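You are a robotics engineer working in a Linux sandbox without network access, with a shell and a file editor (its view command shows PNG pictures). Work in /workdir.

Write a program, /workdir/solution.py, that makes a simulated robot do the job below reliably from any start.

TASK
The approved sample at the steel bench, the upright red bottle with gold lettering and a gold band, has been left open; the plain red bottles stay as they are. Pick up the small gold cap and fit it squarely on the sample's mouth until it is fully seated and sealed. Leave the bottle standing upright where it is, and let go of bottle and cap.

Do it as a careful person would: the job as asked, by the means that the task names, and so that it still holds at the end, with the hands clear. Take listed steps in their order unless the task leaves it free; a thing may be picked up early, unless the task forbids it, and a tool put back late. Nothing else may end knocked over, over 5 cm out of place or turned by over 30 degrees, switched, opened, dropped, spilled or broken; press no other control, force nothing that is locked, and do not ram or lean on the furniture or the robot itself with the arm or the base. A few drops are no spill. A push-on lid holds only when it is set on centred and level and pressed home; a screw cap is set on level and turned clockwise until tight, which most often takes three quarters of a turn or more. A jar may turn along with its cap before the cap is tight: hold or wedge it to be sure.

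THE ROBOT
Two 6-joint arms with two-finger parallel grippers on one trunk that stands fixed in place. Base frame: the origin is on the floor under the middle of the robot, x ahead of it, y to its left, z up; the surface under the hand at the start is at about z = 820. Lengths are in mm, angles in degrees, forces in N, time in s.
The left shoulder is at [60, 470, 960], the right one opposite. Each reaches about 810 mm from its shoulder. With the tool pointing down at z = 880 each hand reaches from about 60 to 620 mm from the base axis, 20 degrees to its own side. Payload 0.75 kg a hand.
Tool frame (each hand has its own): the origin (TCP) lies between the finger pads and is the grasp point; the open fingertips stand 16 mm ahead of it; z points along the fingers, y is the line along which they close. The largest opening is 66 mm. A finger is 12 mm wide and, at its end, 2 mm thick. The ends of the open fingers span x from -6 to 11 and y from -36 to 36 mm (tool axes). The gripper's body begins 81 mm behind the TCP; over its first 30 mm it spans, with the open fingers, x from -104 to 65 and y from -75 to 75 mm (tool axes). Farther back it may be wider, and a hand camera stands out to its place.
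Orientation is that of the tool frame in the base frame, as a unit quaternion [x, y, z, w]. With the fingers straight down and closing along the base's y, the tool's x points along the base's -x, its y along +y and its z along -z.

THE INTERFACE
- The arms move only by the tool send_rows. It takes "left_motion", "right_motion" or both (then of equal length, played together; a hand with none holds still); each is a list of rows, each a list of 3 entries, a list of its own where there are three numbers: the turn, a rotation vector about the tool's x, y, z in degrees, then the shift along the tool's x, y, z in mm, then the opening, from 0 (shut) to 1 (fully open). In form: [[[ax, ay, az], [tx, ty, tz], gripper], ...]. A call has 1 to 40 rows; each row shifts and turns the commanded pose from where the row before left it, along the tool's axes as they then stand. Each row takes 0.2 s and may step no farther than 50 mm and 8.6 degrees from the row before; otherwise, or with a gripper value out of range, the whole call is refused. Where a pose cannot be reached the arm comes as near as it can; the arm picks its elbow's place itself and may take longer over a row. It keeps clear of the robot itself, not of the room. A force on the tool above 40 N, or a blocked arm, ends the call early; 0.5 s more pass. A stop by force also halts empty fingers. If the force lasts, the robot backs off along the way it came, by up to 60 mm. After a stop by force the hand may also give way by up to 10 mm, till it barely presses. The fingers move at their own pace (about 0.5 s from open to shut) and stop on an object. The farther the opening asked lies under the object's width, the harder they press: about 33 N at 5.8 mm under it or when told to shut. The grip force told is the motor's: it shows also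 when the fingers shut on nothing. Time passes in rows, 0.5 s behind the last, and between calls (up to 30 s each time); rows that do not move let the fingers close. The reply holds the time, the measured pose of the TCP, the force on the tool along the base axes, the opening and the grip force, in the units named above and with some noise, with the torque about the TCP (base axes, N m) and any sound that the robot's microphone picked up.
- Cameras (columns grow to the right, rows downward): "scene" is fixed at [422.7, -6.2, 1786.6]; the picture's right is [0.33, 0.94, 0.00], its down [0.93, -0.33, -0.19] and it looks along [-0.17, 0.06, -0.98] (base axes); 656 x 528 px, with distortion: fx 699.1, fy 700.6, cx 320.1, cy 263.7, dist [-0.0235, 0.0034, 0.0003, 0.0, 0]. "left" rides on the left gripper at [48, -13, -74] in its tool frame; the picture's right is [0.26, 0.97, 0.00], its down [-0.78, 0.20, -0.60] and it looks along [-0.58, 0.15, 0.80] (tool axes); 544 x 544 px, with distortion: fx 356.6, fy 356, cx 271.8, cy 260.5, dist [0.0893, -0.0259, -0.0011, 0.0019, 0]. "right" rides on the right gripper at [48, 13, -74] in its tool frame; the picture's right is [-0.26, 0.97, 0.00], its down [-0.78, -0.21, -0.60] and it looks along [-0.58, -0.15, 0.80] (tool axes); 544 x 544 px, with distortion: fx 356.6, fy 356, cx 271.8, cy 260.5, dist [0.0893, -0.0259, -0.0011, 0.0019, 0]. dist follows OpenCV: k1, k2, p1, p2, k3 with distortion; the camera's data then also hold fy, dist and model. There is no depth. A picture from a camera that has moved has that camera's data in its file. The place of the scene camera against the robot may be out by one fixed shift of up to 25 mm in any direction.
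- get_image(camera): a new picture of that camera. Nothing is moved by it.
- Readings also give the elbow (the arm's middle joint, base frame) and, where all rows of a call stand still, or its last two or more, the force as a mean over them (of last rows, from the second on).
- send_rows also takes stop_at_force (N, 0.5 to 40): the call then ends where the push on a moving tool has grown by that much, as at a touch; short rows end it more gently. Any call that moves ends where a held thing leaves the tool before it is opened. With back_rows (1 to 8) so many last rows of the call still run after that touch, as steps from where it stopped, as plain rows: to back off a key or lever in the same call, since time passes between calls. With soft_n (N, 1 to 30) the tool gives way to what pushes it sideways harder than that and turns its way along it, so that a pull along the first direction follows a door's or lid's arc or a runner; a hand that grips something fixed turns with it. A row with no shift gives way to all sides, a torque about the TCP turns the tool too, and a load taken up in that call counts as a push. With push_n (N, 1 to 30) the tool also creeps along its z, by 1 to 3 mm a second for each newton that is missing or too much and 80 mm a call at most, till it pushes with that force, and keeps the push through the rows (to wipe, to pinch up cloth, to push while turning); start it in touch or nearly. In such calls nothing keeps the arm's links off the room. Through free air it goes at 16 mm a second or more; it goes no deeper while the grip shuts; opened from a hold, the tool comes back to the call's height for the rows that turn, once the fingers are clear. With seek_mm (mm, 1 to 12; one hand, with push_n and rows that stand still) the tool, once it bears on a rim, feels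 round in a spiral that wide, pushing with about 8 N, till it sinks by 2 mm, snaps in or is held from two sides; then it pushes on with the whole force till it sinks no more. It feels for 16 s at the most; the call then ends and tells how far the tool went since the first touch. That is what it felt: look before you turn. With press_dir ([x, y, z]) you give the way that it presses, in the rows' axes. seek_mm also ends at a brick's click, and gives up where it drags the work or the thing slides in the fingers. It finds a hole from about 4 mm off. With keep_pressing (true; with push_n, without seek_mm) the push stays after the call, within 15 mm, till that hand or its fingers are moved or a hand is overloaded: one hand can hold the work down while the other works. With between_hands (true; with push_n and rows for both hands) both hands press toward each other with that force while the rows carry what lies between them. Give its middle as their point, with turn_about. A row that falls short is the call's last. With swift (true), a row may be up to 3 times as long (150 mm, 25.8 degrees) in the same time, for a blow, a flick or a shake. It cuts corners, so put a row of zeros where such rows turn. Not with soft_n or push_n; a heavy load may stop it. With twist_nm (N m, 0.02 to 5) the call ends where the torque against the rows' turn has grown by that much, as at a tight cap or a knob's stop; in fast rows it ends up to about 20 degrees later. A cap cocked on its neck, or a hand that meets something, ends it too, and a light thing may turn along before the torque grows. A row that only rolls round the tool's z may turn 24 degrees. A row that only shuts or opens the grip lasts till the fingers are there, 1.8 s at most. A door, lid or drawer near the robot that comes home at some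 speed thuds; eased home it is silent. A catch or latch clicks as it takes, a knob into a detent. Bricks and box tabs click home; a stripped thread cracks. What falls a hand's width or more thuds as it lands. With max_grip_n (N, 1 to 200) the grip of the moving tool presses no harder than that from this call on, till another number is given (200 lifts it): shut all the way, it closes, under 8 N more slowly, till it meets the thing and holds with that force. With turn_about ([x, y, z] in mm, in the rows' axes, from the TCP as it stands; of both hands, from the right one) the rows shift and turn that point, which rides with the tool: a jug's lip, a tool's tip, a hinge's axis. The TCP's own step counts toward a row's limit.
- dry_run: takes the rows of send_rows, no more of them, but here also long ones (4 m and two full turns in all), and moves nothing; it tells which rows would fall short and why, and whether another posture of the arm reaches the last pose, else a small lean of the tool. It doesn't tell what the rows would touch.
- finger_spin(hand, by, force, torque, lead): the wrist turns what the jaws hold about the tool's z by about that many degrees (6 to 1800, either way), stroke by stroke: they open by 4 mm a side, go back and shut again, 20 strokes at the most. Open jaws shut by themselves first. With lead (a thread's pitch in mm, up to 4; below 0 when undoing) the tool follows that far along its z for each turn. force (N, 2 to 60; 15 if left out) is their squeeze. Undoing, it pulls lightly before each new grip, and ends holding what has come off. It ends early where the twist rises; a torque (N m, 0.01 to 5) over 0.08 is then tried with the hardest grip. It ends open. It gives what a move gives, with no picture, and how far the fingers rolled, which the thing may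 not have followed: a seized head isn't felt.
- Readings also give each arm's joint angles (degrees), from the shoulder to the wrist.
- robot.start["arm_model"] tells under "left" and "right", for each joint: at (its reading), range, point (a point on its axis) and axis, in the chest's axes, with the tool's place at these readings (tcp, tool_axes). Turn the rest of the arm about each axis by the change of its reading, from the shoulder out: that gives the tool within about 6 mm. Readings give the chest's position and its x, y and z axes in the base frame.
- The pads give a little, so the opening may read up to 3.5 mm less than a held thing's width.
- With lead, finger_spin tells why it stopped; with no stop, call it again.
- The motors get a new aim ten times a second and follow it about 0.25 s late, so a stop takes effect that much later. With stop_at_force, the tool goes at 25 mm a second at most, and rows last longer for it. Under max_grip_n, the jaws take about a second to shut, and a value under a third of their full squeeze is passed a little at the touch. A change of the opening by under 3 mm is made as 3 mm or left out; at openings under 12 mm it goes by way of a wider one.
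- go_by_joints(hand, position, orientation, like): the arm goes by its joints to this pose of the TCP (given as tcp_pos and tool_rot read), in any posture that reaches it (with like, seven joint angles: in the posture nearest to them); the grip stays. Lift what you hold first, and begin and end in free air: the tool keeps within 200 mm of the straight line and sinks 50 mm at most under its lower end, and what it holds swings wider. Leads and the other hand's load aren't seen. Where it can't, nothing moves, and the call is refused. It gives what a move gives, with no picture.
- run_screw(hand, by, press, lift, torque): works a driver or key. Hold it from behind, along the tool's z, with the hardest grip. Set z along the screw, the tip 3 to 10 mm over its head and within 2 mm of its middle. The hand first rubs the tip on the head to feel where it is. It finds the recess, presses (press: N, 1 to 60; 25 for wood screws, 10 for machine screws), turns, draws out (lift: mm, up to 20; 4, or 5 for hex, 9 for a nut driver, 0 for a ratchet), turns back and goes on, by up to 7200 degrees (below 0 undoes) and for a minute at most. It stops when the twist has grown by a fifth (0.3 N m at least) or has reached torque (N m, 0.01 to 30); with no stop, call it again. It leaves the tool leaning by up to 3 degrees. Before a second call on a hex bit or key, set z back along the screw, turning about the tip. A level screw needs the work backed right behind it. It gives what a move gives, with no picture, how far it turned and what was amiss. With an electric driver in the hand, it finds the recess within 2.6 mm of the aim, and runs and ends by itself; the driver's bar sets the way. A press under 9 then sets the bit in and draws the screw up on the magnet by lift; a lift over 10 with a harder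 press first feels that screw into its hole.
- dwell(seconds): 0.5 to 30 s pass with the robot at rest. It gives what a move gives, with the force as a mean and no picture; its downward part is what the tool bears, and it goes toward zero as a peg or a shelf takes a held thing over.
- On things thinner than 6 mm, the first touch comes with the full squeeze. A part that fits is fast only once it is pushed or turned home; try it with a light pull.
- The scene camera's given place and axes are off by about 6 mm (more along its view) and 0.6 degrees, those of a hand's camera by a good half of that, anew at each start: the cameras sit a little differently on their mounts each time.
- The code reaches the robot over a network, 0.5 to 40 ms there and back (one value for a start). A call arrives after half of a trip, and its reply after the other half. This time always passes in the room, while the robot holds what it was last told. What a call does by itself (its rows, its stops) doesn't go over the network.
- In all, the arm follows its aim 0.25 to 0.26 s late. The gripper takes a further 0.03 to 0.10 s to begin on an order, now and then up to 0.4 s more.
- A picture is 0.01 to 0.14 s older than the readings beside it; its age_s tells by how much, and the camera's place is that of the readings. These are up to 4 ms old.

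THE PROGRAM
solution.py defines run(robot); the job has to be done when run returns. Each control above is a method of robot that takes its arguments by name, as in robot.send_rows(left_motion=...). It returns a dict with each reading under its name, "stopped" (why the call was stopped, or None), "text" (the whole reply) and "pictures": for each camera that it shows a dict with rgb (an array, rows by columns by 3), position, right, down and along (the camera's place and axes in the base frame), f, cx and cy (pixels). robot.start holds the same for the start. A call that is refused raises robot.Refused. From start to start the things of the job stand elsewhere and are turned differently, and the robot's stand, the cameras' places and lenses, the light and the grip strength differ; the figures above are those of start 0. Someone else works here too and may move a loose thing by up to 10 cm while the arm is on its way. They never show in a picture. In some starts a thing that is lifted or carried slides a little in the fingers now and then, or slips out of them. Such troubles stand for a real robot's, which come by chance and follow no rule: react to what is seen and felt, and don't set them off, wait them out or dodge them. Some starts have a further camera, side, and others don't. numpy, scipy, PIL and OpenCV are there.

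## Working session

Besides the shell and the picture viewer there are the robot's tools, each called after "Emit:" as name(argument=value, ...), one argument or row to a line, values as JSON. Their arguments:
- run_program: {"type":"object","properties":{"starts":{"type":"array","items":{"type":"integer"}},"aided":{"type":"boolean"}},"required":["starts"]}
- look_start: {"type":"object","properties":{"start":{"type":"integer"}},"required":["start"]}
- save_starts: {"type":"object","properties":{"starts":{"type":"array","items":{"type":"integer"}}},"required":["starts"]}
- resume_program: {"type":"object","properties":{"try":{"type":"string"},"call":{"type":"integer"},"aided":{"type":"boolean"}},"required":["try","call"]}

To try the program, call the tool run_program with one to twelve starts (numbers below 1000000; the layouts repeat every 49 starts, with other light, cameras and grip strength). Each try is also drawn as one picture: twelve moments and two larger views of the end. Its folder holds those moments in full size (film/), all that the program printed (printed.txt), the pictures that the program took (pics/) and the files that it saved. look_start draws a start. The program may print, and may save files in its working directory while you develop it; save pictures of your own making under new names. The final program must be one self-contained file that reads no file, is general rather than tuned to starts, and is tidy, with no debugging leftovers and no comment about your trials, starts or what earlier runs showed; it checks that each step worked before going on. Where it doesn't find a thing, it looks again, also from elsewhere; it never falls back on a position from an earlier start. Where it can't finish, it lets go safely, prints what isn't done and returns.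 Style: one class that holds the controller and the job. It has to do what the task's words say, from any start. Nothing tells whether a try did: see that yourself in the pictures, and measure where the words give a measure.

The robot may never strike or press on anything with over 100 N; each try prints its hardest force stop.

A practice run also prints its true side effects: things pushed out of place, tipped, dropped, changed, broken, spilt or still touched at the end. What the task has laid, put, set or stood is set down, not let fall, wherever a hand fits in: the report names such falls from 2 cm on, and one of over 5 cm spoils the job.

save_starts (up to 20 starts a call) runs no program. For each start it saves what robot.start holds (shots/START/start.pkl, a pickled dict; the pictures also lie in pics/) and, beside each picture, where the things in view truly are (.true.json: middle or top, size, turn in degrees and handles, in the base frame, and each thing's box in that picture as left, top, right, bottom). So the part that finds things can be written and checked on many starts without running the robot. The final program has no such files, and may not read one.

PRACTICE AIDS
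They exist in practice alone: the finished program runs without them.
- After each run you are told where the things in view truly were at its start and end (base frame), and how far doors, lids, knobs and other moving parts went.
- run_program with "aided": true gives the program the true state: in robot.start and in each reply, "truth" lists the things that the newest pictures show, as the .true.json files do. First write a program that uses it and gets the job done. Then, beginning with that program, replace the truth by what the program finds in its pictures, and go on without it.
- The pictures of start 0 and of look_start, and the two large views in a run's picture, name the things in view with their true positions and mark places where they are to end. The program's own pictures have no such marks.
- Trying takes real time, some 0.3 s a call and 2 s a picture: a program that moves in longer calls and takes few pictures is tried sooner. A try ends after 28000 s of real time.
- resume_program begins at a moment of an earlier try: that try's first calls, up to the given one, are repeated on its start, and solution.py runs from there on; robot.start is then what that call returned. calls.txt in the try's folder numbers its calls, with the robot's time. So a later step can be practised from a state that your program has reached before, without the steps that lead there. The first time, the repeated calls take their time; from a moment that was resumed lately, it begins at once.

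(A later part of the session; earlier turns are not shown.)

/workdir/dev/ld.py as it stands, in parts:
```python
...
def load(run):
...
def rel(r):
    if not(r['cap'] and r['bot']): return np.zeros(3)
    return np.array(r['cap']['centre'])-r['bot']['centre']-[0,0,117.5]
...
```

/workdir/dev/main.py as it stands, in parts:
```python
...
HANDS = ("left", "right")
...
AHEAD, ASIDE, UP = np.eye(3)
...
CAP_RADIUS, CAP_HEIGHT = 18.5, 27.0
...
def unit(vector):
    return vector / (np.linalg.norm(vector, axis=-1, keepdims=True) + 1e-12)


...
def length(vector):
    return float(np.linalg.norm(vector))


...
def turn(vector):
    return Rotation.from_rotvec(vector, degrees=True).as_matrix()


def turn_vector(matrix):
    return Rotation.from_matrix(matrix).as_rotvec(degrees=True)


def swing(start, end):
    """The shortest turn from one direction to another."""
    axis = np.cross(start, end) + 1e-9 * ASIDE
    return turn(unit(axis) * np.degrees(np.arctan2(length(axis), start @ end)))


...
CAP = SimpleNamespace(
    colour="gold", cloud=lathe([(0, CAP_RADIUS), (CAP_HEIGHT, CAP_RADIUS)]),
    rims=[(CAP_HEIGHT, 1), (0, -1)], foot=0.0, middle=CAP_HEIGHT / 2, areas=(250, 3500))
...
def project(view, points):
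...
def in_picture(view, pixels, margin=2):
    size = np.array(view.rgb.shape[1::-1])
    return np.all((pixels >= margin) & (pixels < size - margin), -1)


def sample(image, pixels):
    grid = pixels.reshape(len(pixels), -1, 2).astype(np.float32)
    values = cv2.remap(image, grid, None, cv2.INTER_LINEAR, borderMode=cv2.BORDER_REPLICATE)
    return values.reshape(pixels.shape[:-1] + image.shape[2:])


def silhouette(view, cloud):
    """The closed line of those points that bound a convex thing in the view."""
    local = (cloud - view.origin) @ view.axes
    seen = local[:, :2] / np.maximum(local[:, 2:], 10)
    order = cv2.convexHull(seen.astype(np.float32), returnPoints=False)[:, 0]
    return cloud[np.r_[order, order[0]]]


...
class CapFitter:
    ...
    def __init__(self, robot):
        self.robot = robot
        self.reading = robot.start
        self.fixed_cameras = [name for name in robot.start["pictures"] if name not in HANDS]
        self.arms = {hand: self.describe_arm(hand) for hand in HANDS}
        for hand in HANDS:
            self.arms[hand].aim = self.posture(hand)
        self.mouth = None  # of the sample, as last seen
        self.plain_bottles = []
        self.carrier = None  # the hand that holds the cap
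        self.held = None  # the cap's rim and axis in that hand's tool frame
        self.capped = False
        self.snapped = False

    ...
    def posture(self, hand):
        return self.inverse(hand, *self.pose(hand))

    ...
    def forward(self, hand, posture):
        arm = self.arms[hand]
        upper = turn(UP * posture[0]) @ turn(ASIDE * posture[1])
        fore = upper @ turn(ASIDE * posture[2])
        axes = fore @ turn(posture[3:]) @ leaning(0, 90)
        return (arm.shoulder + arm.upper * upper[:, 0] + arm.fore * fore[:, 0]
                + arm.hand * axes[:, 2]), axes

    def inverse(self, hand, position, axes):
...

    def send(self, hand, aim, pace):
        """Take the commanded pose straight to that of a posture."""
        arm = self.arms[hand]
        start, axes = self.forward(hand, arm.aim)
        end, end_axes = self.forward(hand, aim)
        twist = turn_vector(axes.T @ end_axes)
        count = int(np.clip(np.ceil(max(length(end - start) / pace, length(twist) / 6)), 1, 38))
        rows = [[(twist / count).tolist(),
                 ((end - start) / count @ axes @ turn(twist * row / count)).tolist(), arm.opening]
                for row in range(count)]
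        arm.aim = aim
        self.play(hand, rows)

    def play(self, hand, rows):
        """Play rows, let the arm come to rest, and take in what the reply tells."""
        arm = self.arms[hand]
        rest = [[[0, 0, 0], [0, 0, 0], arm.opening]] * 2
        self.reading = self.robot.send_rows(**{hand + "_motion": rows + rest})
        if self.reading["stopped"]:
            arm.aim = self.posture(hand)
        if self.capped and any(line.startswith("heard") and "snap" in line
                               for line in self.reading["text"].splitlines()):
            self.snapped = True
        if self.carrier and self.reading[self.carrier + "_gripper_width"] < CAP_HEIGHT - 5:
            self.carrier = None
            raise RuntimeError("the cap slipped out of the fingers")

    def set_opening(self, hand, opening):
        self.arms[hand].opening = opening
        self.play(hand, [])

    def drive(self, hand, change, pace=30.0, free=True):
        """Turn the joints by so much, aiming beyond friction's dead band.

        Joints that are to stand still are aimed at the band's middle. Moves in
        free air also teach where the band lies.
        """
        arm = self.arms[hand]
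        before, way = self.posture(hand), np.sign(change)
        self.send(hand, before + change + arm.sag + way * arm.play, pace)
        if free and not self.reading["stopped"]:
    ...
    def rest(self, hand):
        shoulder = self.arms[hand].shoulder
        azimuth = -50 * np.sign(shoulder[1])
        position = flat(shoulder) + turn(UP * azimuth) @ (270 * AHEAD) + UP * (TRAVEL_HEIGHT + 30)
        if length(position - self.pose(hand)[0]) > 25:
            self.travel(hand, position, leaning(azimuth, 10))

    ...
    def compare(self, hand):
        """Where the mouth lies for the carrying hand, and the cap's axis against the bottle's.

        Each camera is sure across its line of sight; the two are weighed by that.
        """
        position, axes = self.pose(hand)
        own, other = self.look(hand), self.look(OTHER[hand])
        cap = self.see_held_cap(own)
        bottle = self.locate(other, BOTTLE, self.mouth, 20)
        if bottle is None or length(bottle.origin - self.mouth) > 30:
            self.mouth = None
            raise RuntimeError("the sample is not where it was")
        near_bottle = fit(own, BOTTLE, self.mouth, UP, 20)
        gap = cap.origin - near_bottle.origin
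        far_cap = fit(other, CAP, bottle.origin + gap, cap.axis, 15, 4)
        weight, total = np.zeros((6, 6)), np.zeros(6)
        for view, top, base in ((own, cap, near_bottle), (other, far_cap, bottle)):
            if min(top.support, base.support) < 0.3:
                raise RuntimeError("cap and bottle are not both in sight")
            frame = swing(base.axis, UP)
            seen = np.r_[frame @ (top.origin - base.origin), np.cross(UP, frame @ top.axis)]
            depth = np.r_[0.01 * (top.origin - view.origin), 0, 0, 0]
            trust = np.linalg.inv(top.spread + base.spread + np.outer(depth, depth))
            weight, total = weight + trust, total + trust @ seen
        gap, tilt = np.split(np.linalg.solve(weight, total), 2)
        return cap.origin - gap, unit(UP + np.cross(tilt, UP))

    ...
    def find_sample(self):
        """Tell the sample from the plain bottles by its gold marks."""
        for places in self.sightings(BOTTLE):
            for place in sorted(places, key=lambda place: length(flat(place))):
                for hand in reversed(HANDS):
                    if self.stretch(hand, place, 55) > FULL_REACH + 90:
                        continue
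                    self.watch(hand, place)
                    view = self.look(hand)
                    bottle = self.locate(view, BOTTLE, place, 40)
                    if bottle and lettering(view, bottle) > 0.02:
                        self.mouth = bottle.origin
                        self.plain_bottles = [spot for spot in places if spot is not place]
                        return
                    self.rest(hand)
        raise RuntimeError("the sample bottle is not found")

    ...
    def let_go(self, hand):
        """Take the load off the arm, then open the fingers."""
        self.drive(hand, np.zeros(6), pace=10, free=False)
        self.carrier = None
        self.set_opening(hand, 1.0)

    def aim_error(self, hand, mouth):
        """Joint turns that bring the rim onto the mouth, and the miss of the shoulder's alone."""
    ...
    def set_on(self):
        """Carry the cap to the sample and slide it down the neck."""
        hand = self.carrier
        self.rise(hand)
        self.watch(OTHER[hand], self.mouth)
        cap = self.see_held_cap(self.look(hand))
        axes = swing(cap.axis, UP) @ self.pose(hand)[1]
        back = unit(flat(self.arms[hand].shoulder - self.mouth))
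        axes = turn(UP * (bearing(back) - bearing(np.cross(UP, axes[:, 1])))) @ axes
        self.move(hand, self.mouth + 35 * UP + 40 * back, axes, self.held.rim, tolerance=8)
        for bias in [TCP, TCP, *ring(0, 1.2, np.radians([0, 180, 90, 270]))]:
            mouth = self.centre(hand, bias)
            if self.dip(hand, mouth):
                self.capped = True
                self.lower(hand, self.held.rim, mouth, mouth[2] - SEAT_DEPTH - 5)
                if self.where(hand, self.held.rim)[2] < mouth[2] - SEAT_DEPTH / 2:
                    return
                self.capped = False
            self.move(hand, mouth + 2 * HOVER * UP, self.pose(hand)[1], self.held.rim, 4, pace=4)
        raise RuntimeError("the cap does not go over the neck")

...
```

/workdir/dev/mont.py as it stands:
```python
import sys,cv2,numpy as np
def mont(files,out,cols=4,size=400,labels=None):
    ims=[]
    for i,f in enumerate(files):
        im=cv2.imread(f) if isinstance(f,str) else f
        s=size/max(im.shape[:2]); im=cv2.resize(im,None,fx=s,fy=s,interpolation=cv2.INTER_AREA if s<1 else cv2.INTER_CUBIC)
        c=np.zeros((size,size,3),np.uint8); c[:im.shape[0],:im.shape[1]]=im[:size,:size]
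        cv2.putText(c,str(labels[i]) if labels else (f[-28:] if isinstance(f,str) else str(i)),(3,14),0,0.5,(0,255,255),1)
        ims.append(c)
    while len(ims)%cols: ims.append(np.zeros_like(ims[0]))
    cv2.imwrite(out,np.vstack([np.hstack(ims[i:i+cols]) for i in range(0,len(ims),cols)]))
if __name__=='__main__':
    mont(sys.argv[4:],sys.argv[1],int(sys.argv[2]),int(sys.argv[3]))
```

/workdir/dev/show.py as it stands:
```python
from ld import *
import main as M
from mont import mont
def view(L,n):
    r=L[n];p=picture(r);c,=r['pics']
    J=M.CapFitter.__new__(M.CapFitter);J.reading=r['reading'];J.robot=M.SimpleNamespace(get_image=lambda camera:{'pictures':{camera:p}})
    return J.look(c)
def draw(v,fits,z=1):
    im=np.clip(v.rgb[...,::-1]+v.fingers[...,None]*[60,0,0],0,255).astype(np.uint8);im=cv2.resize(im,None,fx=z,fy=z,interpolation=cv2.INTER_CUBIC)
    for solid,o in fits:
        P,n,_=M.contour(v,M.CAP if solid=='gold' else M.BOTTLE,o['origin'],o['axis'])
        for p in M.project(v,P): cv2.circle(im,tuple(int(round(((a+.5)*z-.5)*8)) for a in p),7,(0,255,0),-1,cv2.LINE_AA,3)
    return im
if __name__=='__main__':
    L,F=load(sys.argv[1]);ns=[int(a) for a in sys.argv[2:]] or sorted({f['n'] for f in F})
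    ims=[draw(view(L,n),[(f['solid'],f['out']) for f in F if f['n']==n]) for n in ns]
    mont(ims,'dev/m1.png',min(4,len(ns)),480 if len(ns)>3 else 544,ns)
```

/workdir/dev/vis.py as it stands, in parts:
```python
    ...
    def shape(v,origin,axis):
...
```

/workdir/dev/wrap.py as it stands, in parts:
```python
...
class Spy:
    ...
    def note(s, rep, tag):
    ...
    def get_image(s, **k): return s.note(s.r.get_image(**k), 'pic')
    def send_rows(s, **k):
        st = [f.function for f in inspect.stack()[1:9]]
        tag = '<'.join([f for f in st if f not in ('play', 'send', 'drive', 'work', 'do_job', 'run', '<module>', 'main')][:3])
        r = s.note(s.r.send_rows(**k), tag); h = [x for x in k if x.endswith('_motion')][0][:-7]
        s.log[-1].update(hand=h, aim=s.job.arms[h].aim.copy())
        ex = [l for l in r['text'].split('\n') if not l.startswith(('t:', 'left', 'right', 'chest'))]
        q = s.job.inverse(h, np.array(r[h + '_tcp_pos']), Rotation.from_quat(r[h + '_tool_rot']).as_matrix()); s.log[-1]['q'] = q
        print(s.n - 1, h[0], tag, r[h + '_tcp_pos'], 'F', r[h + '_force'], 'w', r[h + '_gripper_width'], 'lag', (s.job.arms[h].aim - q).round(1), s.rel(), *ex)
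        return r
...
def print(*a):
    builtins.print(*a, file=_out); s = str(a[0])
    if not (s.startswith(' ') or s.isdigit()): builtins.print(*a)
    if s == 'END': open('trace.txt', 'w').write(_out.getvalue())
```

```bash
cd /workdir; cat > dev/ed.py <<'E'
def sub(*pairs,f='/workdir/dev/main.py'):
    s=open(f).read()
    for a,b in pairs:
        if isinstance(a,tuple):
            assert s.count(a[0])==1,(s.count(a[0]),a[0]); i=s.index(a[0]); j=s.index(a[1],i+1); s=s[:i]+b+s[j:]
        else:
            assert s.count(a)==1,(s.count(a),a); s=s.replace(a,b)
    open(f,'w').write(s)
E
cat > dev/z.py <<'E'
from ed import sub
sub((("    def send(self, hand","    def set_opening"),'''    def send(self, hand, aim, pace):
        """Take the commanded pose to that of a posture, straight where that can be.

        Rows cannot take the wrist through its stretched position, and they need
        a known pose to start from; in those cases the arm goes by its joints.
        """
        arm = self.arms[hand]
        pitches = self.posture(hand)[4], aim[4]
        if arm.aim is not None and (min(pitches) > 10 or max(pitches) < -10):
            start, axes = self.forward(hand, arm.aim)
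            end, end_axes = self.forward(hand, aim)
            shift, twist = (end - start) @ axes, turn_vector(axes.T @ end_axes)
            count = int(np.clip(np.ceil(max(length(shift) / pace, length(twist) / 6)), 1, 38))
            arm.aim = aim
            self.play(hand, [(twist / count, shift @ turn(twist * row / count) / count)
                             for row in range(count)])
            if arm.aim is not None:
                return
        if abs(aim[5]) < 4:
            aim = np.r_[aim[:5], np.clip(aim[5], -0.3 * abs(aim[4]), 0.3 * abs(aim[4]))]
        position, axes = self.forward(hand, aim)
        reply = self.robot.go_by_joints(
            hand=hand, position=position.tolist(),
            orientation=Rotation.from_matrix(axes).as_quat().tolist(),
            like=[*self.reading[hand + "_joint angles"][:4], 0, float(aim[4]), 0])
        arm.aim = aim
        self.take_in(hand, reply)

    def play(self, hand, steps):
        """Play steps of turn and shift, and let the arm come to rest."""
        rows = [[twist.tolist(), shift.tolist(), self.arms[hand].opening]
                for twist, shift in steps + [np.zeros((2, 3))] * 2]
        self.take_in(hand, self.robot.send_rows(**{hand + "_motion": rows}))

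    def take_in(self, hand, reply):
        self.reading = reply
        if reply["stopped"]:
            self.arms[hand].aim = self.posture(hand)
        elif "out of reach" in reply["text"]:
            self.arms[hand].aim = None
        if self.capped and any(line.startswith("heard") and "snap" in line
                               for line in reply["text"].splitlines()):
            self.snapped = True
        if self.carrier and reply[self.carrier + "_gripper_width"] < CAP_HEIGHT - 5:
            self.carrier = None
            raise RuntimeError("the cap slipped out of the fingers")

'''),
('''        for hand in HANDS:
            self.arms[hand].aim = self.posture(hand)
''',''),
('''                raise RuntimeError("cap and bottle are not both in sight")
''','''                continue
'''),
('''        gap, tilt = np.split(''','''        if not weight.any():
            raise RuntimeError("cap and bottle are not both in sight")
        gap, tilt = np.split('''),
('''            self.set_opening(hand, 1.0)
            self.rest(hand)
        self.find''','''            self.rest(hand)
        self.find'''),
("self.mouth + 35 * UP + 40 * back","self.mouth + 25 * UP + 65 * back"),
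)
sub(('''    def send_rows(s, **k):
''','''    def go_by_joints(s, **k): return s.send_rows(**k)
    def send_rows(s, **k):
'''),("('play', 'send',","('play', 'send', 'go_by_joints',"),
("r = s.note(s.r.send_rows(**k), tag); h = [x for x in k if x.endswith('_motion')][0][:-7]",
"h = k.get('hand') or [x for x in k if x.endswith('_motion')][0][:-7]\n        r = s.note(s.r.go_by_joints(**k), 'J' + tag) if 'hand' in k else s.note(s.r.send_rows(**k), tag)\n        aim = s.job.inverse(h, np.array(k['position']), Rotation.from_quat(k['orientation']).as_matrix()) if 'hand' in k else s.job.arms[h].aim\n        if aim is None: aim = np.zeros(6)"),
("aim=s.job.arms[h].aim.copy()","aim=aim.copy()"),("(s.job.arms[h].aim - q)","(aim - q)"),f='/workdir/dev/wrap.py')
E
python3 dev/z.py && cat dev/main.py dev/wrap.py > solution.py
```

```text
(no output)
```

Emit:
run_program(
  starts=[0,7],
  aided=true,
)

```text
start 0: the program ran to its end; ended at 229 s after 220 calls; force stops 0; side effects: sample bottle/cap is still touched; picture: runs/009_start0/film.png
truly, at the start (base frame, mm): approved sample bottle middle [390.0, -56.0, 942.0], turned -90.0 degrees; bench scale tare button middle [294.0, -111.0, 839.0], slid to -0.0 (shut 0.0, open 2.0); bench scale middle [380.0, -56.0, 829.0], turned -90.0 degrees; gold bottle cap middle [450.0, 144.0, 833.0], turned -90.0 degrees
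truly, at the end (base frame, mm): approved sample bottle middle [390.0, -56.0, 942.0], turned -90.0 degrees; gold bottle cap middle [388.0, -58.0, 1079.0], turned -108.0 degrees; bench scale middle [380.0, -56.0, 829.0], turned -90.0 degrees; bench scale tare button middle [294.0, -111.0, 839.0], slid to -0.0 (shut 0.0, open 2.0); gold band decal middle [533.0, -255.0, 820.0], its own corners [[517.0, -180.0, 820.0], [523.0, -330.0, 820.0], [549.0, -330.0, 820.0], [543.0, -180.0, 820.0]], 100% lying open; gold band decal middle [576.0, -255.0, 820.0], its own corners [[563.0, -180.0, 820.0], [563.0, -330.0, 820.0], [589.0, -330.0, 820.0], [589.0, -180.0, 820.0]], 100% lying open; steel water bowl middle [635.0, 94.0, 850.0], turned -90.0 degrees; conveyor main switch middle [711.0, -157.0, 890.0], turned to 90.0 degrees (shut 0.0, open 90.0); film with spare decals middle [578.0, -285.0, 820.0], its own corners [[511.0, -165.0, 820.0], [510.0, -405.0, 820.0], [645.0, -405.0, 820.0], [646.0, -165.0, 820.0]], 100% lying open; flaked band decal middle [619.0, -255.0, 820.0], its own corners [[609.0, -180.0, 820.0], [603.0, -330.0, 820.0], [629.0, -330.0, 820.0], [635.0, -180.0, 820.0]], 100% lying open; speed dial middle [711.0, -203.0, 890.0], turned to 90.0 degrees (shut 0.0, open 180.0); green start key middle [711.0, -246.0, 893.0], slid to -0.0 (shut 0.0, open 6.0); red stop key middle [711.0, -284.0, 893.0], slid to -0.0 (shut 0.0, open 6.0); green rubber squeegee middle [560.0, 254.0, 822.0], turned -102.0 degrees
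truly, parts that move: bench scale tare button slides from 0 (shut) to 2 (open) mm: -0 at the start, -0 to -0 on the way, -0 at the end; conveyor main switch turns from 0 (shut) to 90 (open) degrees: 90 at the start, 90 to 90 on the way, 90 at the end; speed dial turns from 0 (shut) to 180 (open) degrees: 90 at the start, 90 to 90 on the way, 90 at the end; green start key slides from 0 (shut) to 6 (open) mm: -0 at the start, -0 to -0 on the way, -0 at the end; red stop key slides from 0 (shut) to 6 (open) mm: -0 at the start, -0 to -0 on the way, -0 at the end
Not done: the cap does not go over the neck
END t 228.9 calls 221 snapped False dips [True, True, True, True, True, False] TRUE rel [-2.  -2.  19.5] tilt 2 0 maxtilt 0 stops 0

start 7: the program ran to its end; ended at 109 s after 112 calls; force stops 0; side effects: none; picture: runs/009_start7/film.png
truly, at the start (base frame, mm): approved sample bottle middle [340.0, 96.0, 942.0], turned -90.0 degrees; gold bottle cap middle [400.0, 296.0, 833.0], turned -90.0 degrees; bench scale middle [330.0, 96.0, 829.0], turned -90.0 degrees; plain red bottle middle [525.0, 516.0, 924.0], turned -10.0 degrees; bench scale tare button middle [244.0, 41.0, 839.0], slid to -0.0 (shut 0.0, open 2.0); green rubber squeegee middle [510.0, 406.0, 822.0], turned -102.0 degrees; square gold decal middle [441.0, -674.0, 829.0], its own corners [[431.0, -654.0, 833.0], [421.0, -684.0, 827.0], [452.0, -693.0, 826.0], [461.0, -663.0, 831.0]], 100% lying open; square gold decal middle [436.0, -693.0, 827.0], its own corners [[427.0, -672.0, 829.0], [414.0, -701.0, 826.0], [444.0, -714.0, 825.0], [457.0, -685.0, 828.0]], 100% lying open; steel water bowl middle [585.0, 246.0, 850.0], turned -90.0 degrees; gold name decal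 middle [526.0, -322.0, 820.0], its own corners [[476.0, -307.0, 820.0], [478.0, -343.0, 820.0], [576.0, -337.0, 820.0], [574.0, -301.0, 820.0]], 100% lying open; plain red bottle middle [640.0, 426.0, 924.0], turned -90.0 degrees; clear film sheet middle [514.0, -677.0, 830.0], its own corners [[422.0, -610.0, 842.0], [422.0, -747.0, 825.0], [601.0, -736.0, 825.0], [612.0, -614.0, 841.0]], 100% lying open
truly, at the end (base frame, mm): approved sample bottle middle [340.0, 96.0, 942.0], turned -90.0 degrees; gold bottle cap middle [340.0, 96.0, 1037.0], turned -108.0 degrees; bench scale middle [330.0, 96.0, 829.0], turned -90.0 degrees; bench scale tare button middle [244.0, 41.0, 839.0], slid to -0.0 (shut 0.0, open 2.0); gold band decal middle [483.0, -205.0, 820.0], its own corners [[467.0, -130.0, 820.0], [473.0, -280.0, 820.0], [499.0, -280.0, 820.0], [493.0, -130.0, 820.0]], 100% lying open; film with spare decals middle [528.0, -235.0, 820.0], its own corners [[461.0, -115.0, 820.0], [460.0, -355.0, 820.0], [595.0, -355.0, 820.0], [596.0, -115.0, 820.0]], 100% lying open; gold name decal middle [526.0, -322.0, 820.0], its own corners [[476.0, -307.0, 820.0], [478.0, -343.0, 820.0], [576.0, -337.0, 820.0], [574.0, -301.0, 820.0]], 100% lying open; gold band decal middle [526.0, -205.0, 820.0], its own corners [[513.0, -130.0, 820.0], [513.0, -280.0, 820.0], [539.0, -280.0, 820.0], [539.0, -130.0, 820.0]], 100% lying open; green rubber squeegee middle [510.0, 406.0, 822.0], turned -102.0 degrees
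truly, parts that move: bench scale tare button slides from 0 (shut) to 2 (open) mm: -0 at the start, -0 to -0 on the way, -0 at the end; water spray trigger turns from 0 (shut) to 20 (open) degrees: -0 at the start, -0 to -0 on the way, -0 at the end
The cap is seated on the sample.
END t 109.1 calls 113 snapped True dips [True, True, False, False, True] TRUE rel [  0.    0.  -22.5] tilt 0 0 maxtilt 1 stops 0
```

```bash
cd /workdir; python3 dev/ld.py runs/009_start0 1 62 | cut -c1-170; python3 dev/ld.py runs/009_start7 | grep CMP;python3 dev/ld.py runs/009_start7 98 | cut -c1-170
```

```text
1 l Jmove<travel [233.0 263.7 1141.1] F[6 -9 8] w66 lag[0.0 -1.5 0.3 0.3 -0.4 0.0] T[60.0 200.0 -226.5] 0 0
2 r Jmove<travel [232.7 -265.1 1142.5] F[6 9 10] w66 lag[0.1 -1.1 0.2 -0.0 -0.3 -0.3] T[60.0 200.0 -226.5] 0 0
4 r move<travel [287.0 -153.5 1089.4] F[-6 -10 -5] w66 lag[0.2 -0.3 -0.8 -0.1 -0.1 -0.0] T[60.0 200.0 -226.5] 0 0
   5 r red [392.2 -62.3 1043.8] ax[0.2 -0.1] 0.72
7 l move<travel [335.8 224.3 1106.0] F[-5 6 -2] w66 lag[0.1 -0.1 -0.4 -0.1 -0.4 -0.0] T[60.0 200.0 -226.5] 0 0
8 l move<travel [327.8 223.9 898.8] F[0 -1 5] w66 lag[0.3 0.2 -0.1 0.4 -0.2 -0.1] T[60.0 200.0 -226.5] 0 0
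   9 l gold [454.1 162.3 806.4] ax[2.6 0.3] 0.87
10 l Jmove<pick [411.2 196.7 861.9] F[3 -1 7] w66 lag[0.1 -0.2 0.1 -0.3 -0.3 0.3] T[60.0 200.0 -226.5] 0 0
   11 l gold [464.0 161.3 806.8] ax[3.2 0.5] 0.77
12 l move<pick [451.0 171.1 840.0] F[-9 4 7] w66 lag[0.0 -0.1 -0.7 -0.1 -0.1 0.3] T[60.0 200.0 -226.5] 0 0
   13 l gold [462.4 157.3 809.0] ax[3.5 0.8] 0.75
14 l move<pick [463.9 159.0 830.9] F[-8 7 7] w66 lag[-0.2 -0.2 -0.5 -0.3 -0.4 0.2] T[60.0 200.0 -226.5] 0 0
15 l move<pick [462.2 156.5 830.7] F[8 -4 -9] w66 lag[0.2 -2.2 0.2 0.3 -0.2 -0.4] T[60.0 200.0 -226.5] 0 0
16 l set_opening<pick [461.1 155.4 830.9] F[9 -6 -2] w35 lag[0.1 -2.1 0.2 0.1 -0.4 0.1] T[60.0 200.0 -225.5] 0 0
   17 l gold [461.3 156.2 809.4] ax[4.1 0.7] 0.51
18 l Jmove<rise [460.4 156.6 1108.2] F[1 -1 -9] w35 lag[-0.1 -2.0 -1.0 -0.1 0.1 0.4] T[63.0 206.0 51.5] 1 0
   19 l gold [460.1 157.7 1087.3] ax[2.8 1.3] 0.73
20 l move<set_on [358.7 -8.6 1090.5] F[-6 13 -3] w35 lag[-0.2 -0.4 -0.5 0.2 -0.4 0.0] T[-41.0 40.0 34.5] 4 0
   21 l gold [359.7 -7.5 1069.4] ax[-0.3 0.0] 0.73
   21 l red [402.8 -50.7 1032.0] ax[3.2 0.6] 0.76
   22 r red [386.4 -66.3 1045.7] ax[-1.3 -1.1] 0.77
   22 r gold [347.7 -25.0 1077.2] ax[-3.8 -0.0] 0.68
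  CMP [-39.8 40.2 32.7] [-2.7 0.7] T[-41.0 40.0 34.5] 4 0
23 l move<centre [397.5 -49.7 1068.8] F[-10 14 -6] w35 lag[0.3 -0.4 -0.8 -0.2 0.1 -0.3] T[-2.0 -1.0 12.5] 2 0
24 l move<centre [400.1 -48.7 1070.9] F[-2 2 -8] w35 lag[0.1 -2.2 -0.7 0.1 -0.3 0.2] T[1.0 0.0 14.5] 2 0
   25 l gold [400.2 -47.1 1049.6] ax[3.0 -1.2] 0.74
   25 l red [389.6 -45.6 1043.3] ax[2.8 -1.4] 0.78
   26 r red [386.4 -66.2 1045.6] ax[-1.3 -1.1] 0.77
   26 r gold [390.4 -63.0 1056.9] ax[-0.7 -1.5] 0.64
  CMP [5.1 3.8 10.5] [0.0 0.1] T[1.0 0.0 14.5] 2 0
27 l move<centre [395.4 -51.9 1072.4] F[-8 14 -6] w35 lag[-0.2 -0.4 -1.2 -0.0 0.2 0.1] T[-4.0 -3.0 16.5] 2 0
   28 l gold [395.5 -50.4 1051.3] ax[3.0 -0.9] 0.73
   28 l red [387.2 -41.8 1042.6] ax[1.0 0.8] 0.73
   29 r red [386.5 -66.5 1045.6] ax[-1.2 -1.2] 0.76
   29 r gold [385.1 -66.8 1058.7] ax[-0.6 -1.3] 0.63
  CMP [-0.5 0.2 12.8] [-0.0 0.3] T[-4.0 -3.0 16.5] 2 0
30 l poise<centre [395.2 -50.3 1065.5] F[0 -2 6] w35 lag[0.0 -0.2 -0.3 -0.1 -0.0 0.2] T[-4.0 -1.0 9.5] 2 0
31 l poise<centre [396.0 -51.4 1071.0] F[-5 10 -7] w35 lag[-0.2 -1.2 -0.6 -0.1 -0.3 0.0] T[-3.0 -3.0 14.5] 2 0
32 l poise<centre [394.5 -52.2 1067.2] F[-0 2 3] w35 lag[0.0 -0.4 0.2 -0.0 -0.6 -0.3] T[-5.0 -3.0 10.5] 3 0
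33 l poise<centre [394.4 -52.3 1067.1] F[-0 0 -1] w35 lag[0.2 -1.2 -0.4 0.1 -0.3 -0.2] T[-5.0 -3.0 10.5] 3 0
34 l poise<centre [394.9 -51.9 1067.1] F[1 -3 0] w35 lag[0.2 -1.2 -0.3 -0.1 -0.4 -0.1] T[-4.0 -3.0 10.5] 3 0
35 l poise<centre [396.0 -50.9 1066.7] F[-4 6 -4] w35 lag[0.1 -1.2 -0.4 -0.2 -0.5 -0.1] T[-3.0 -2.0 10.5] 3 0
36 l poise<centre [395.3 -51.2 1066.8] F[1 2 -2] w35 lag[-0.0 -1.2 -0.3 -0.2 -0.5 -0.3] T[-4.0 -3.0 10.5] 3 0
37 l poise<centre [395.0 -52.0 1069.6] F[-6 9 -7] w35 lag[0.1 -1.2 -0.3 0.0 -0.8 -0.1] T[-4.0 -3.0 13.5] 2 0
38 l poise<centre [395.0 -52.0 1068.2] F[2 -4 1] w35 lag[0.2 -1.2 0.2 0.0 -0.5 0.0] T[-4.0 -3.0 11.5] 2 0
39 l poise<centre [396.1 -50.9 1067.3] F[4 -9 4] w35 lag[0.1 -1.2 0.1 -0.1 -0.4 0.1] T[-3.0 -2.0 10.5] 2 0
40 l poise<centre [395.3 -51.1 1067.0] F[3 -1 0] w35 lag[0.0 -1.2 -0.2 -0.2 -0.5 -0.1] T[-4.0 -2.0 10.5] 3 0
41 l poise<centre [395.0 -51.5 1067.5] F[-7 8 -6] w35 lag[0.1 -1.2 -0.6 0.0 -0.4 0.0] T[-4.0 -3.0 11.5] 2 0
   42 l gold [394.7 -49.6 1046.4] ax[3.5 -1.9] 0.73
   42 l red [392.1 -41.3 1040.5] ax[2.7 2.6] 0.76
   43 r red [386.3 -66.4 1045.8] ax[-1.3 -1.1] 0.77
   43 r gold [384.7 -66.4 1054.1] ax[-0.4 -2.2] 0.63
  CMP [-1.0 0.3 7.5] [0.6 -0.8] T[-4.0 -3.0 11.5] 2 0
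44 l poise<centre [395.8 -51.5 1067.4] F[5 -10 5] w35 lag[0.1 -1.2 -0.4 0.0 -0.2 0.0] T[-3.0 -3.0 11.5] 2 0
45 l poise<centre [395.2 -50.9 1063.7] F[3 -6 3] w35 lag[0.1 -1.2 -0.3 0.0 -0.0 0.0] T[-4.0 -2.0 7.5] 2 0
46 l poise<centre [395.4 -51.5 1064.7] F[0 0 -0] w35 lag[-0.0 -1.2 -0.8 0.0 0.1 0.3] T[-4.0 -3.0 8.5] 2 0
47 l poise<centre [396.4 -50.3 1063.7] F[4 -5 -4] w35 lag[0.1 -2.3 -0.5 0.1 -0.0 -0.3] T[-3.0 -2.0 7.5] 2 0
48 l poise<centre [395.1 -51.8 1066.3] F[1 -2 -5] w35 lag[0.0 -2.5 -0.5 -0.1 -0.4 -0.1] T[-4.0 -3.0 10.5] 2 0
49 l poise<centre [394.2 -51.8 1066.1] F[-2 2 -3] w35 lag[0.3 -1.4 0.2 0.1 -0.6 -0.1] T[-5.0 -3.0 9.5] 2 0
50 l poise<centre [396.2 -50.3 1065.8] F[-1 2 -2] w35 lag[0.2 -1.4 -0.2 0.0 -0.7 -0.2] T[-3.0 -1.0 9.5] 3 0
51 l poise<centre [397.1 -51.4 1069.1] F[-5 9 -5] w35 lag[-0.0 -1.4 -0.5 -0.1 -0.3 -0.2] T[-2.0 -3.0 12.5] 2 0
52 l poise<centre [395.9 -50.7 1064.9] F[5 -9 4] w35 lag[-0.0 -1.4 0.1 0.0 -0.5 -0.2] T[-3.0 -2.0 8.5] 3 0
53 l poise<centre [395.7 -51.0 1065.6] F[2 -0 -0] w35 lag[0.0 -1.4 -0.6 -0.1 -0.3 -0.2] T[-4.0 -2.0 9.5] 3 0
   54 l gold [395.3 -49.0 1044.1] ax[3.2 -1.9] 0.73
   54 l red [390.1 -45.6 1039.4] ax[-0.3 0.6] 0.79
   55 r red [386.5 -65.9 1045.6] ax[-1.2 -1.0] 0.77
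   55 r gold [385.7 -65.4 1051.7] ax[-0.7 -2.1] 0.63
  CMP [-0.7 0.6 5.9] [0.7 -1.0] T[-4.0 -2.0 9.5] 3 0
56 l dip<dip [396.4 -52.3 1056.3] F[-6 8 1] w35 lag[0.1 -0.2 -0.4 0.1 -0.1 -0.1] T[-3.0 -4.0 0.5] 3 0
57 l dip<dip [396.3 -52.4 1056.3] F[-1 -0 5] w35 lag[0.1 -0.2 -0.2 -0.0 -0.4 -0.1] T[-3.0 -4.0 0.5] 3 0
   58 l gold [396.5 -51.0 1035.2] ax[3.9 -2.6] 0.69
   58 l red [403.8 -48.2 1037.8] ax[7.1 -0.0] 0.73
   59 r red [386.4 -66.4 1045.7] ax[-1.3 -1.2] 0.77
   59 r gold [385.7 -67.5 1042.9] ax[-0.1 -2.8] 0.63
  CMP [-1.8 -1.8 -3.8] [0.2 -1.6] T[-3.0 -4.0 0.5] 3 0
60 l lower<set_on [395.9 -51.8 1056.4] F[12 -18 5] w35 lag[0.1 -2.2 0.3 -0.2 -0.4 0.0] T[-4.0 -4.0 0.5] 3 0
61 l lower<set_on [396.7 -52.0 1055.7] F[2 -4 10] w35 lag[0.1 0.1 0.1 -0.2 0.3 -0.0] T[-3.0 -4.0 -0.5] 3 0
  CMP [-43.3 51.3 19.0] [-1.4 -0.2] T[-40.0 56.0 18.5] 2 0
  CMP [2.2 3.2 9.7] [3.1 1.2] T[4.0 4.0 12.5] 3 0
  CMP [3.7 2.3 12.5] [0.4 -0.1] T[3.0 1.0 14.5] 1 0
  CMP [-0.7 1.4 6.7] [0.7 0.2] T[-2.0 -1.0 9.5] 1 0
  CMP [-0.7 0.0 -2.6] [1.6 -0.6] T[-1.0 -2.0 0.5] 2 0
  CMP [-1.3 0.5 12.2] [1.5 -0.9] T[-2.0 -2.0 14.5] 2 0
  CMP [1.1 1.3 14.2] [-0.2 -0.3] T[0.0 0.0 16.5] 1 0
  CMP [-1.1 1.6 7.9] [0.3 -0.8] T[-2.0 -1.0 10.5] 1 0
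  CMP [0.2 0.5 -3.0] [1.9 -2.9] T[0.0 -2.0 -0.5] 4 0
  CMP [-0.1 -0.6 13.3] [1.3 -2.5] T[-1.0 -3.0 15.5] 3 0
  CMP [-0.2 -1.4 14.7] [-0.2 -0.2] T[-1.0 -3.0 16.5] 1 0
  CMP [0.0 1.1 6.7] [0.5 -1.2] T[0.0 0.0 8.5] 1 0
  CMP [1.6 -1.3 -2.4] [0.8 -2.0] T[2.0 -2.0 -0.5] 2 0
  CMP [1.8 1.7 11.3] [1.5 -1.8] T[2.0 -1.0 13.5] 2 0
  CMP [-0.9 0.1 14.2] [-0.3 -0.1] T[-1.0 -2.0 16.5] 1 0
  CMP [-2.3 0.7 7.3] [-0.0 -1.2] T[-2.0 -1.0 9.5] 1 0
  CMP [-1.6 -0.9 -2.2] [0.5 -2.5] T[-1.0 -2.0 -0.5] 2 0
  CMP [-2.2 1.4 13.0] [0.9 -2.0] T[-2.0 -1.0 15.5] 3 0
  CMP [-0.8 0.4 16.6] [0.1 0.1] T[-1.0 -1.0 18.5] 1 0
  CMP [-1.0 1.9 5.4] [0.6 -0.8] T[-1.0 0.0 7.5] 1 0
  CMP [-0.3 -0.5 -4.9] [1.1 -2.7] T[1.0 -2.0 -2.5] 2 0
   98 r red [339.9 100.5 1044.3] ax[-0.8 0.1] 0.82
   98 r gold [338.4 97.5 1040.0] ax[0.4 -1.0] 0.66
  CMP [-0.3 -0.5 -4.9] [1.1 -2.7] T[1.0 -2.0 -2.5] 2 0
99 l lower<set_on [339.9 92.5 1069.3] F[11 -15 6] w36 lag[-0.3 -2.1 -0.0 -0.4 -0.1 0.5] T[1.0 -1.0 -5.5] 2 0
100 l lower<set_on [340.0 92.5 1063.8] F[-3 4 1] w36 lag[-0.4 -0.1 -0.2 -0.2 0.0 0.6] T[1.0 -1.0 -11.5] 2 0
101 l lower<set_on [340.1 92.7 1060.9] F[1 -1 8] w36 lag[-0.4 -0.2 0.2 -0.4 -0.6 0.7] T[1.0 -1.0 -14.5] 2 0
102 l lower<set_on [340.3 92.9 1057.1] F[10 -14 5] w36 lag[-0.2 -2.1 -0.1 -0.2 -0.1 0.0] T[1.0 -1.0 -17.5] 2 0
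103 l lower<set_on [340.5 92.8 1054.2] F[4 -3 9] w36 lag[-0.2 0.1 -0.0 -0.1 -0.0 0.1] T[0.0 -1.0 -21.5] 2 0
104 l lower<set_on [340.8 92.1 1054.1] F[2 -2 11] w36 lag[-0.4 0.1 0.2 -0.3 -0.1 0.8] T[1.0 -1.0 -21.5] 2 0
105 l bear_down<press_home [340.7 91.9 1054.0] F[-2 2 7] w36 lag[-0.3 0.4 -0.1 -0.2 0.6 0.6] T[1.0 -1.0 -21.5] 2 0
106 l bear_down<press_home [340.3 92.9 1053.4] F[-1 0 12] w36 lag[-0.3 0.9 0.2 -0.3 0.8 0.5] T[1.0 -1.0 -21.5] 2 0
107 l bear_down<press_home [339.8 92.8 1052.4] F[-2 3 15] w36 lag[-0.3 1.2 0.7 -0.1 0.9 0.6] T[1.0 -1.0 -22.5] 1 0 heard: snap
108 l let_go<press_home [339.7 92.8 1052.4] F[0 -1 0] w36 lag[-0.2 -1.0 -0.6 -0.1 0.1 0.4] T[1.0 -1.0 -22.5] 1 0
109 l set_opening<let_go [340.1 93.1 1052.4] F[2 -2 -1] w66 lag[-0.2 -1.1 -0.5 -0.3 -0.0 0.3] T[0.0 0.0 -22.5] 0 0
110 l move<press_home [337.2 98.6 1091.2] F[4 -5 -4] w66 lag[-0.6 -2.0 -0.8 -0.2 -0.0 0.7] T[0.0 0.0 -22.5] 0 0
111 l move<travel [231.9 264.6 1142.0] F[1 -3 -8] w66 lag[-0.3 -1.2 -1.2 -0.2 0.5 0.5] T[0.0 0.0 -22.5] 0 0
112 r move<travel [232.8 -265.8 1143.1] F[7 10 8] w66 lag[0.1 -1.3 -0.0 0.1 0.2 -0.2] T[0.0 0.0 -22.5] 0 0
```

```bash
cd /workdir; cat > dev/z.py <<'E'
from show import *
ims=[]
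for run,ns in(('runs/009_start0',(42,43,58)),('runs/009_start7',(97,98))):
    L,F=load(run)
    for n in ns:
        im=draw(view(L,n),[(f['solid'],f['out']) for f in F if f['n']==n],2)
        ims.append(im[:760,160:920] if 'left' in L[n]['pics'] else im[80:840,160:920])
ims.append(cv2.imread(load('runs/009_start0')[0][58]['file'])[:380,80:460])
mont(ims,'dev/m1.png',3,660)
E
python3 dev/z.py
```

```text
(no output)
```

View /workdir/dev/m1.png

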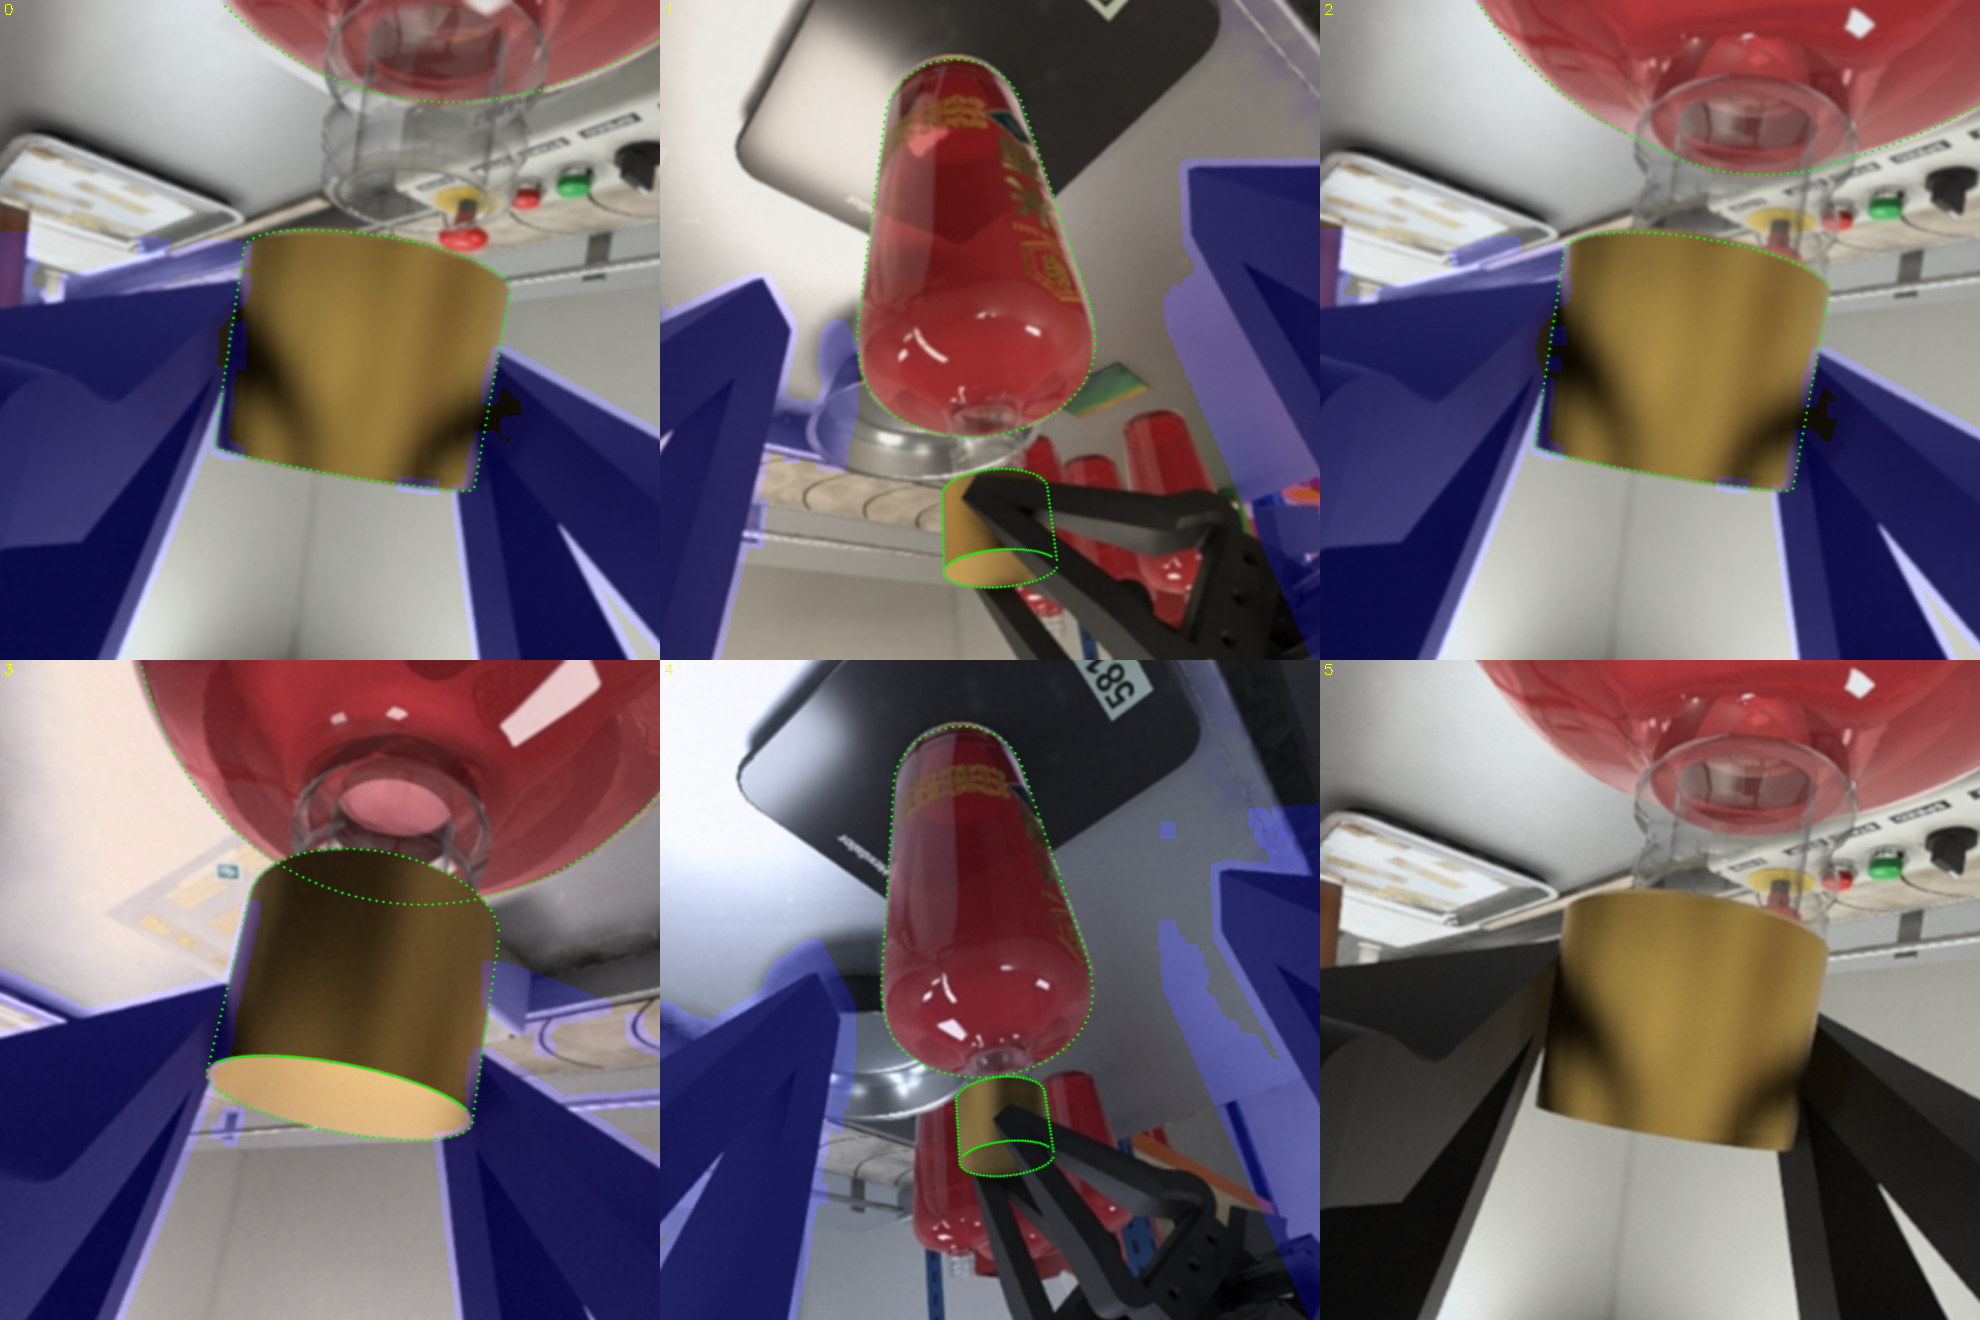

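```bash
cd /workdir; cat > dev/n1.py <<'E'
from show import *
from main import *
def neck(view,mouth,axis,cap,dbg=None):
    grey=np.log(view.rgb.mean(2)+20)
    lines=np.minimum(cv2.morphologyEx(grey,cv2.MORPH_BLACKHAT,cv2.getStructuringElement(cv2.MORPH_ELLIPSE,(7,7))),.12)
    side=unit(np.cross(axis,mouth-view.origin));grain=.2
    u,h=np.meshgrid(np.arange(-30,30.01,grain),np.arange(-42,6,grain))
    cover=np.zeros_like(grey);cv2.fillConvexPoly(cover,project(view,silhouette(view,cap.origin+CAP.cloud@swing(UP,cap.axis).T)).astype(np.int32),1)
    cover=cv2.dilate(cover,np.ones((9,9)))
    i,j=np.indices((u.shape[1],)*2);near=(abs(i-j)*grain<36)&(abs(i-j)*grain>12)
    S=[];rolls=np.arange(-7,7.1,1)
    for roll in rolls:
        R=turn(unit(np.cross(side,axis))*roll);a,s_=R@axis,R@side
        px=project(view,mouth-15*axis+u[...,None]*s_+(h[...,None]+15)*a)
        P=sample(lines,px);P=(P-cv2.blur(P,(21,1)))*in_picture(view,px,4)*(1-sample(cover,px))
        S.append(np.bincount((i+j)[near],(P.T@P)[near],2*len(i)-1)[300-100:300+101])
        if roll==0 and dbg is not None: dbg.append(np.clip(128+P*1500,0,255).astype(np.uint8)[::-1,:,None].repeat(3,2))
    S=np.array(S);r,k=np.unravel_index(S.argmax(),S.shape)
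    R=turn(unit(np.cross(side,axis))*rolls[r]);m=S.max(0);oth=m[abs(np.arange(201)-k)>10].max()
    return mouth-15*axis+(k-100)*grain/2*(R@side)+15*(R@axis),R@axis,side,S.max(),oth,rolls[r]
D=[]
for run in sys.argv[1:]:
    L,F=load(run)
    for f,g in zip(F,F[1:]):
        if f['n']==g['n'] and f['solid']=='gold' and g['solid']=='red':
            T=rel(L[f['n']])
            if np.hypot(*T[:2])>15: continue
            v=view(L,f['n']);cap=SimpleNamespace(**f['out'])
            m,a,side,sc,oth,roll=neck(v,cap.origin-T+np.random.randn(3)*[1.5,1.5,1],UP,cap,D)
            print('%d z%.0f err %.1f roll %d sc %.1f/%.1f'%(f['n'],T[2],(swing(a,UP)@(cap.origin-m)-T)@side,roll,sc,oth),end=' | ')
    print()
mont(D[::4][:12],'dev/m1.png',4,400)
E
python3 dev/n1.py runs/009_start0 runs/009_start7
```

```text
Traceback (most recent call last):
  File "/workdir/dev/n1.py", line 32, in <module>
    mont(D[::4][:12],'dev/m1.png',4,400)
    ~~~~^^^^^^^^^^^^^^^^^^^^^^^^^^^^^^^^
  File "/workdir/dev/mont.py", line 11, in mont
    cv2.imwrite(out,np.vstack([np.hstack(ims[i:i+cols]) for i in range(0,len(ims),cols)]))
                    ~~~~~~~~~^^^^^^^^^^^^^^^^^^^^^^^^^^^^^^^^^^^^^^^^^^^^^^^^^^^^^^^^^^^^
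ValueError: need at least one array to concatenate
```

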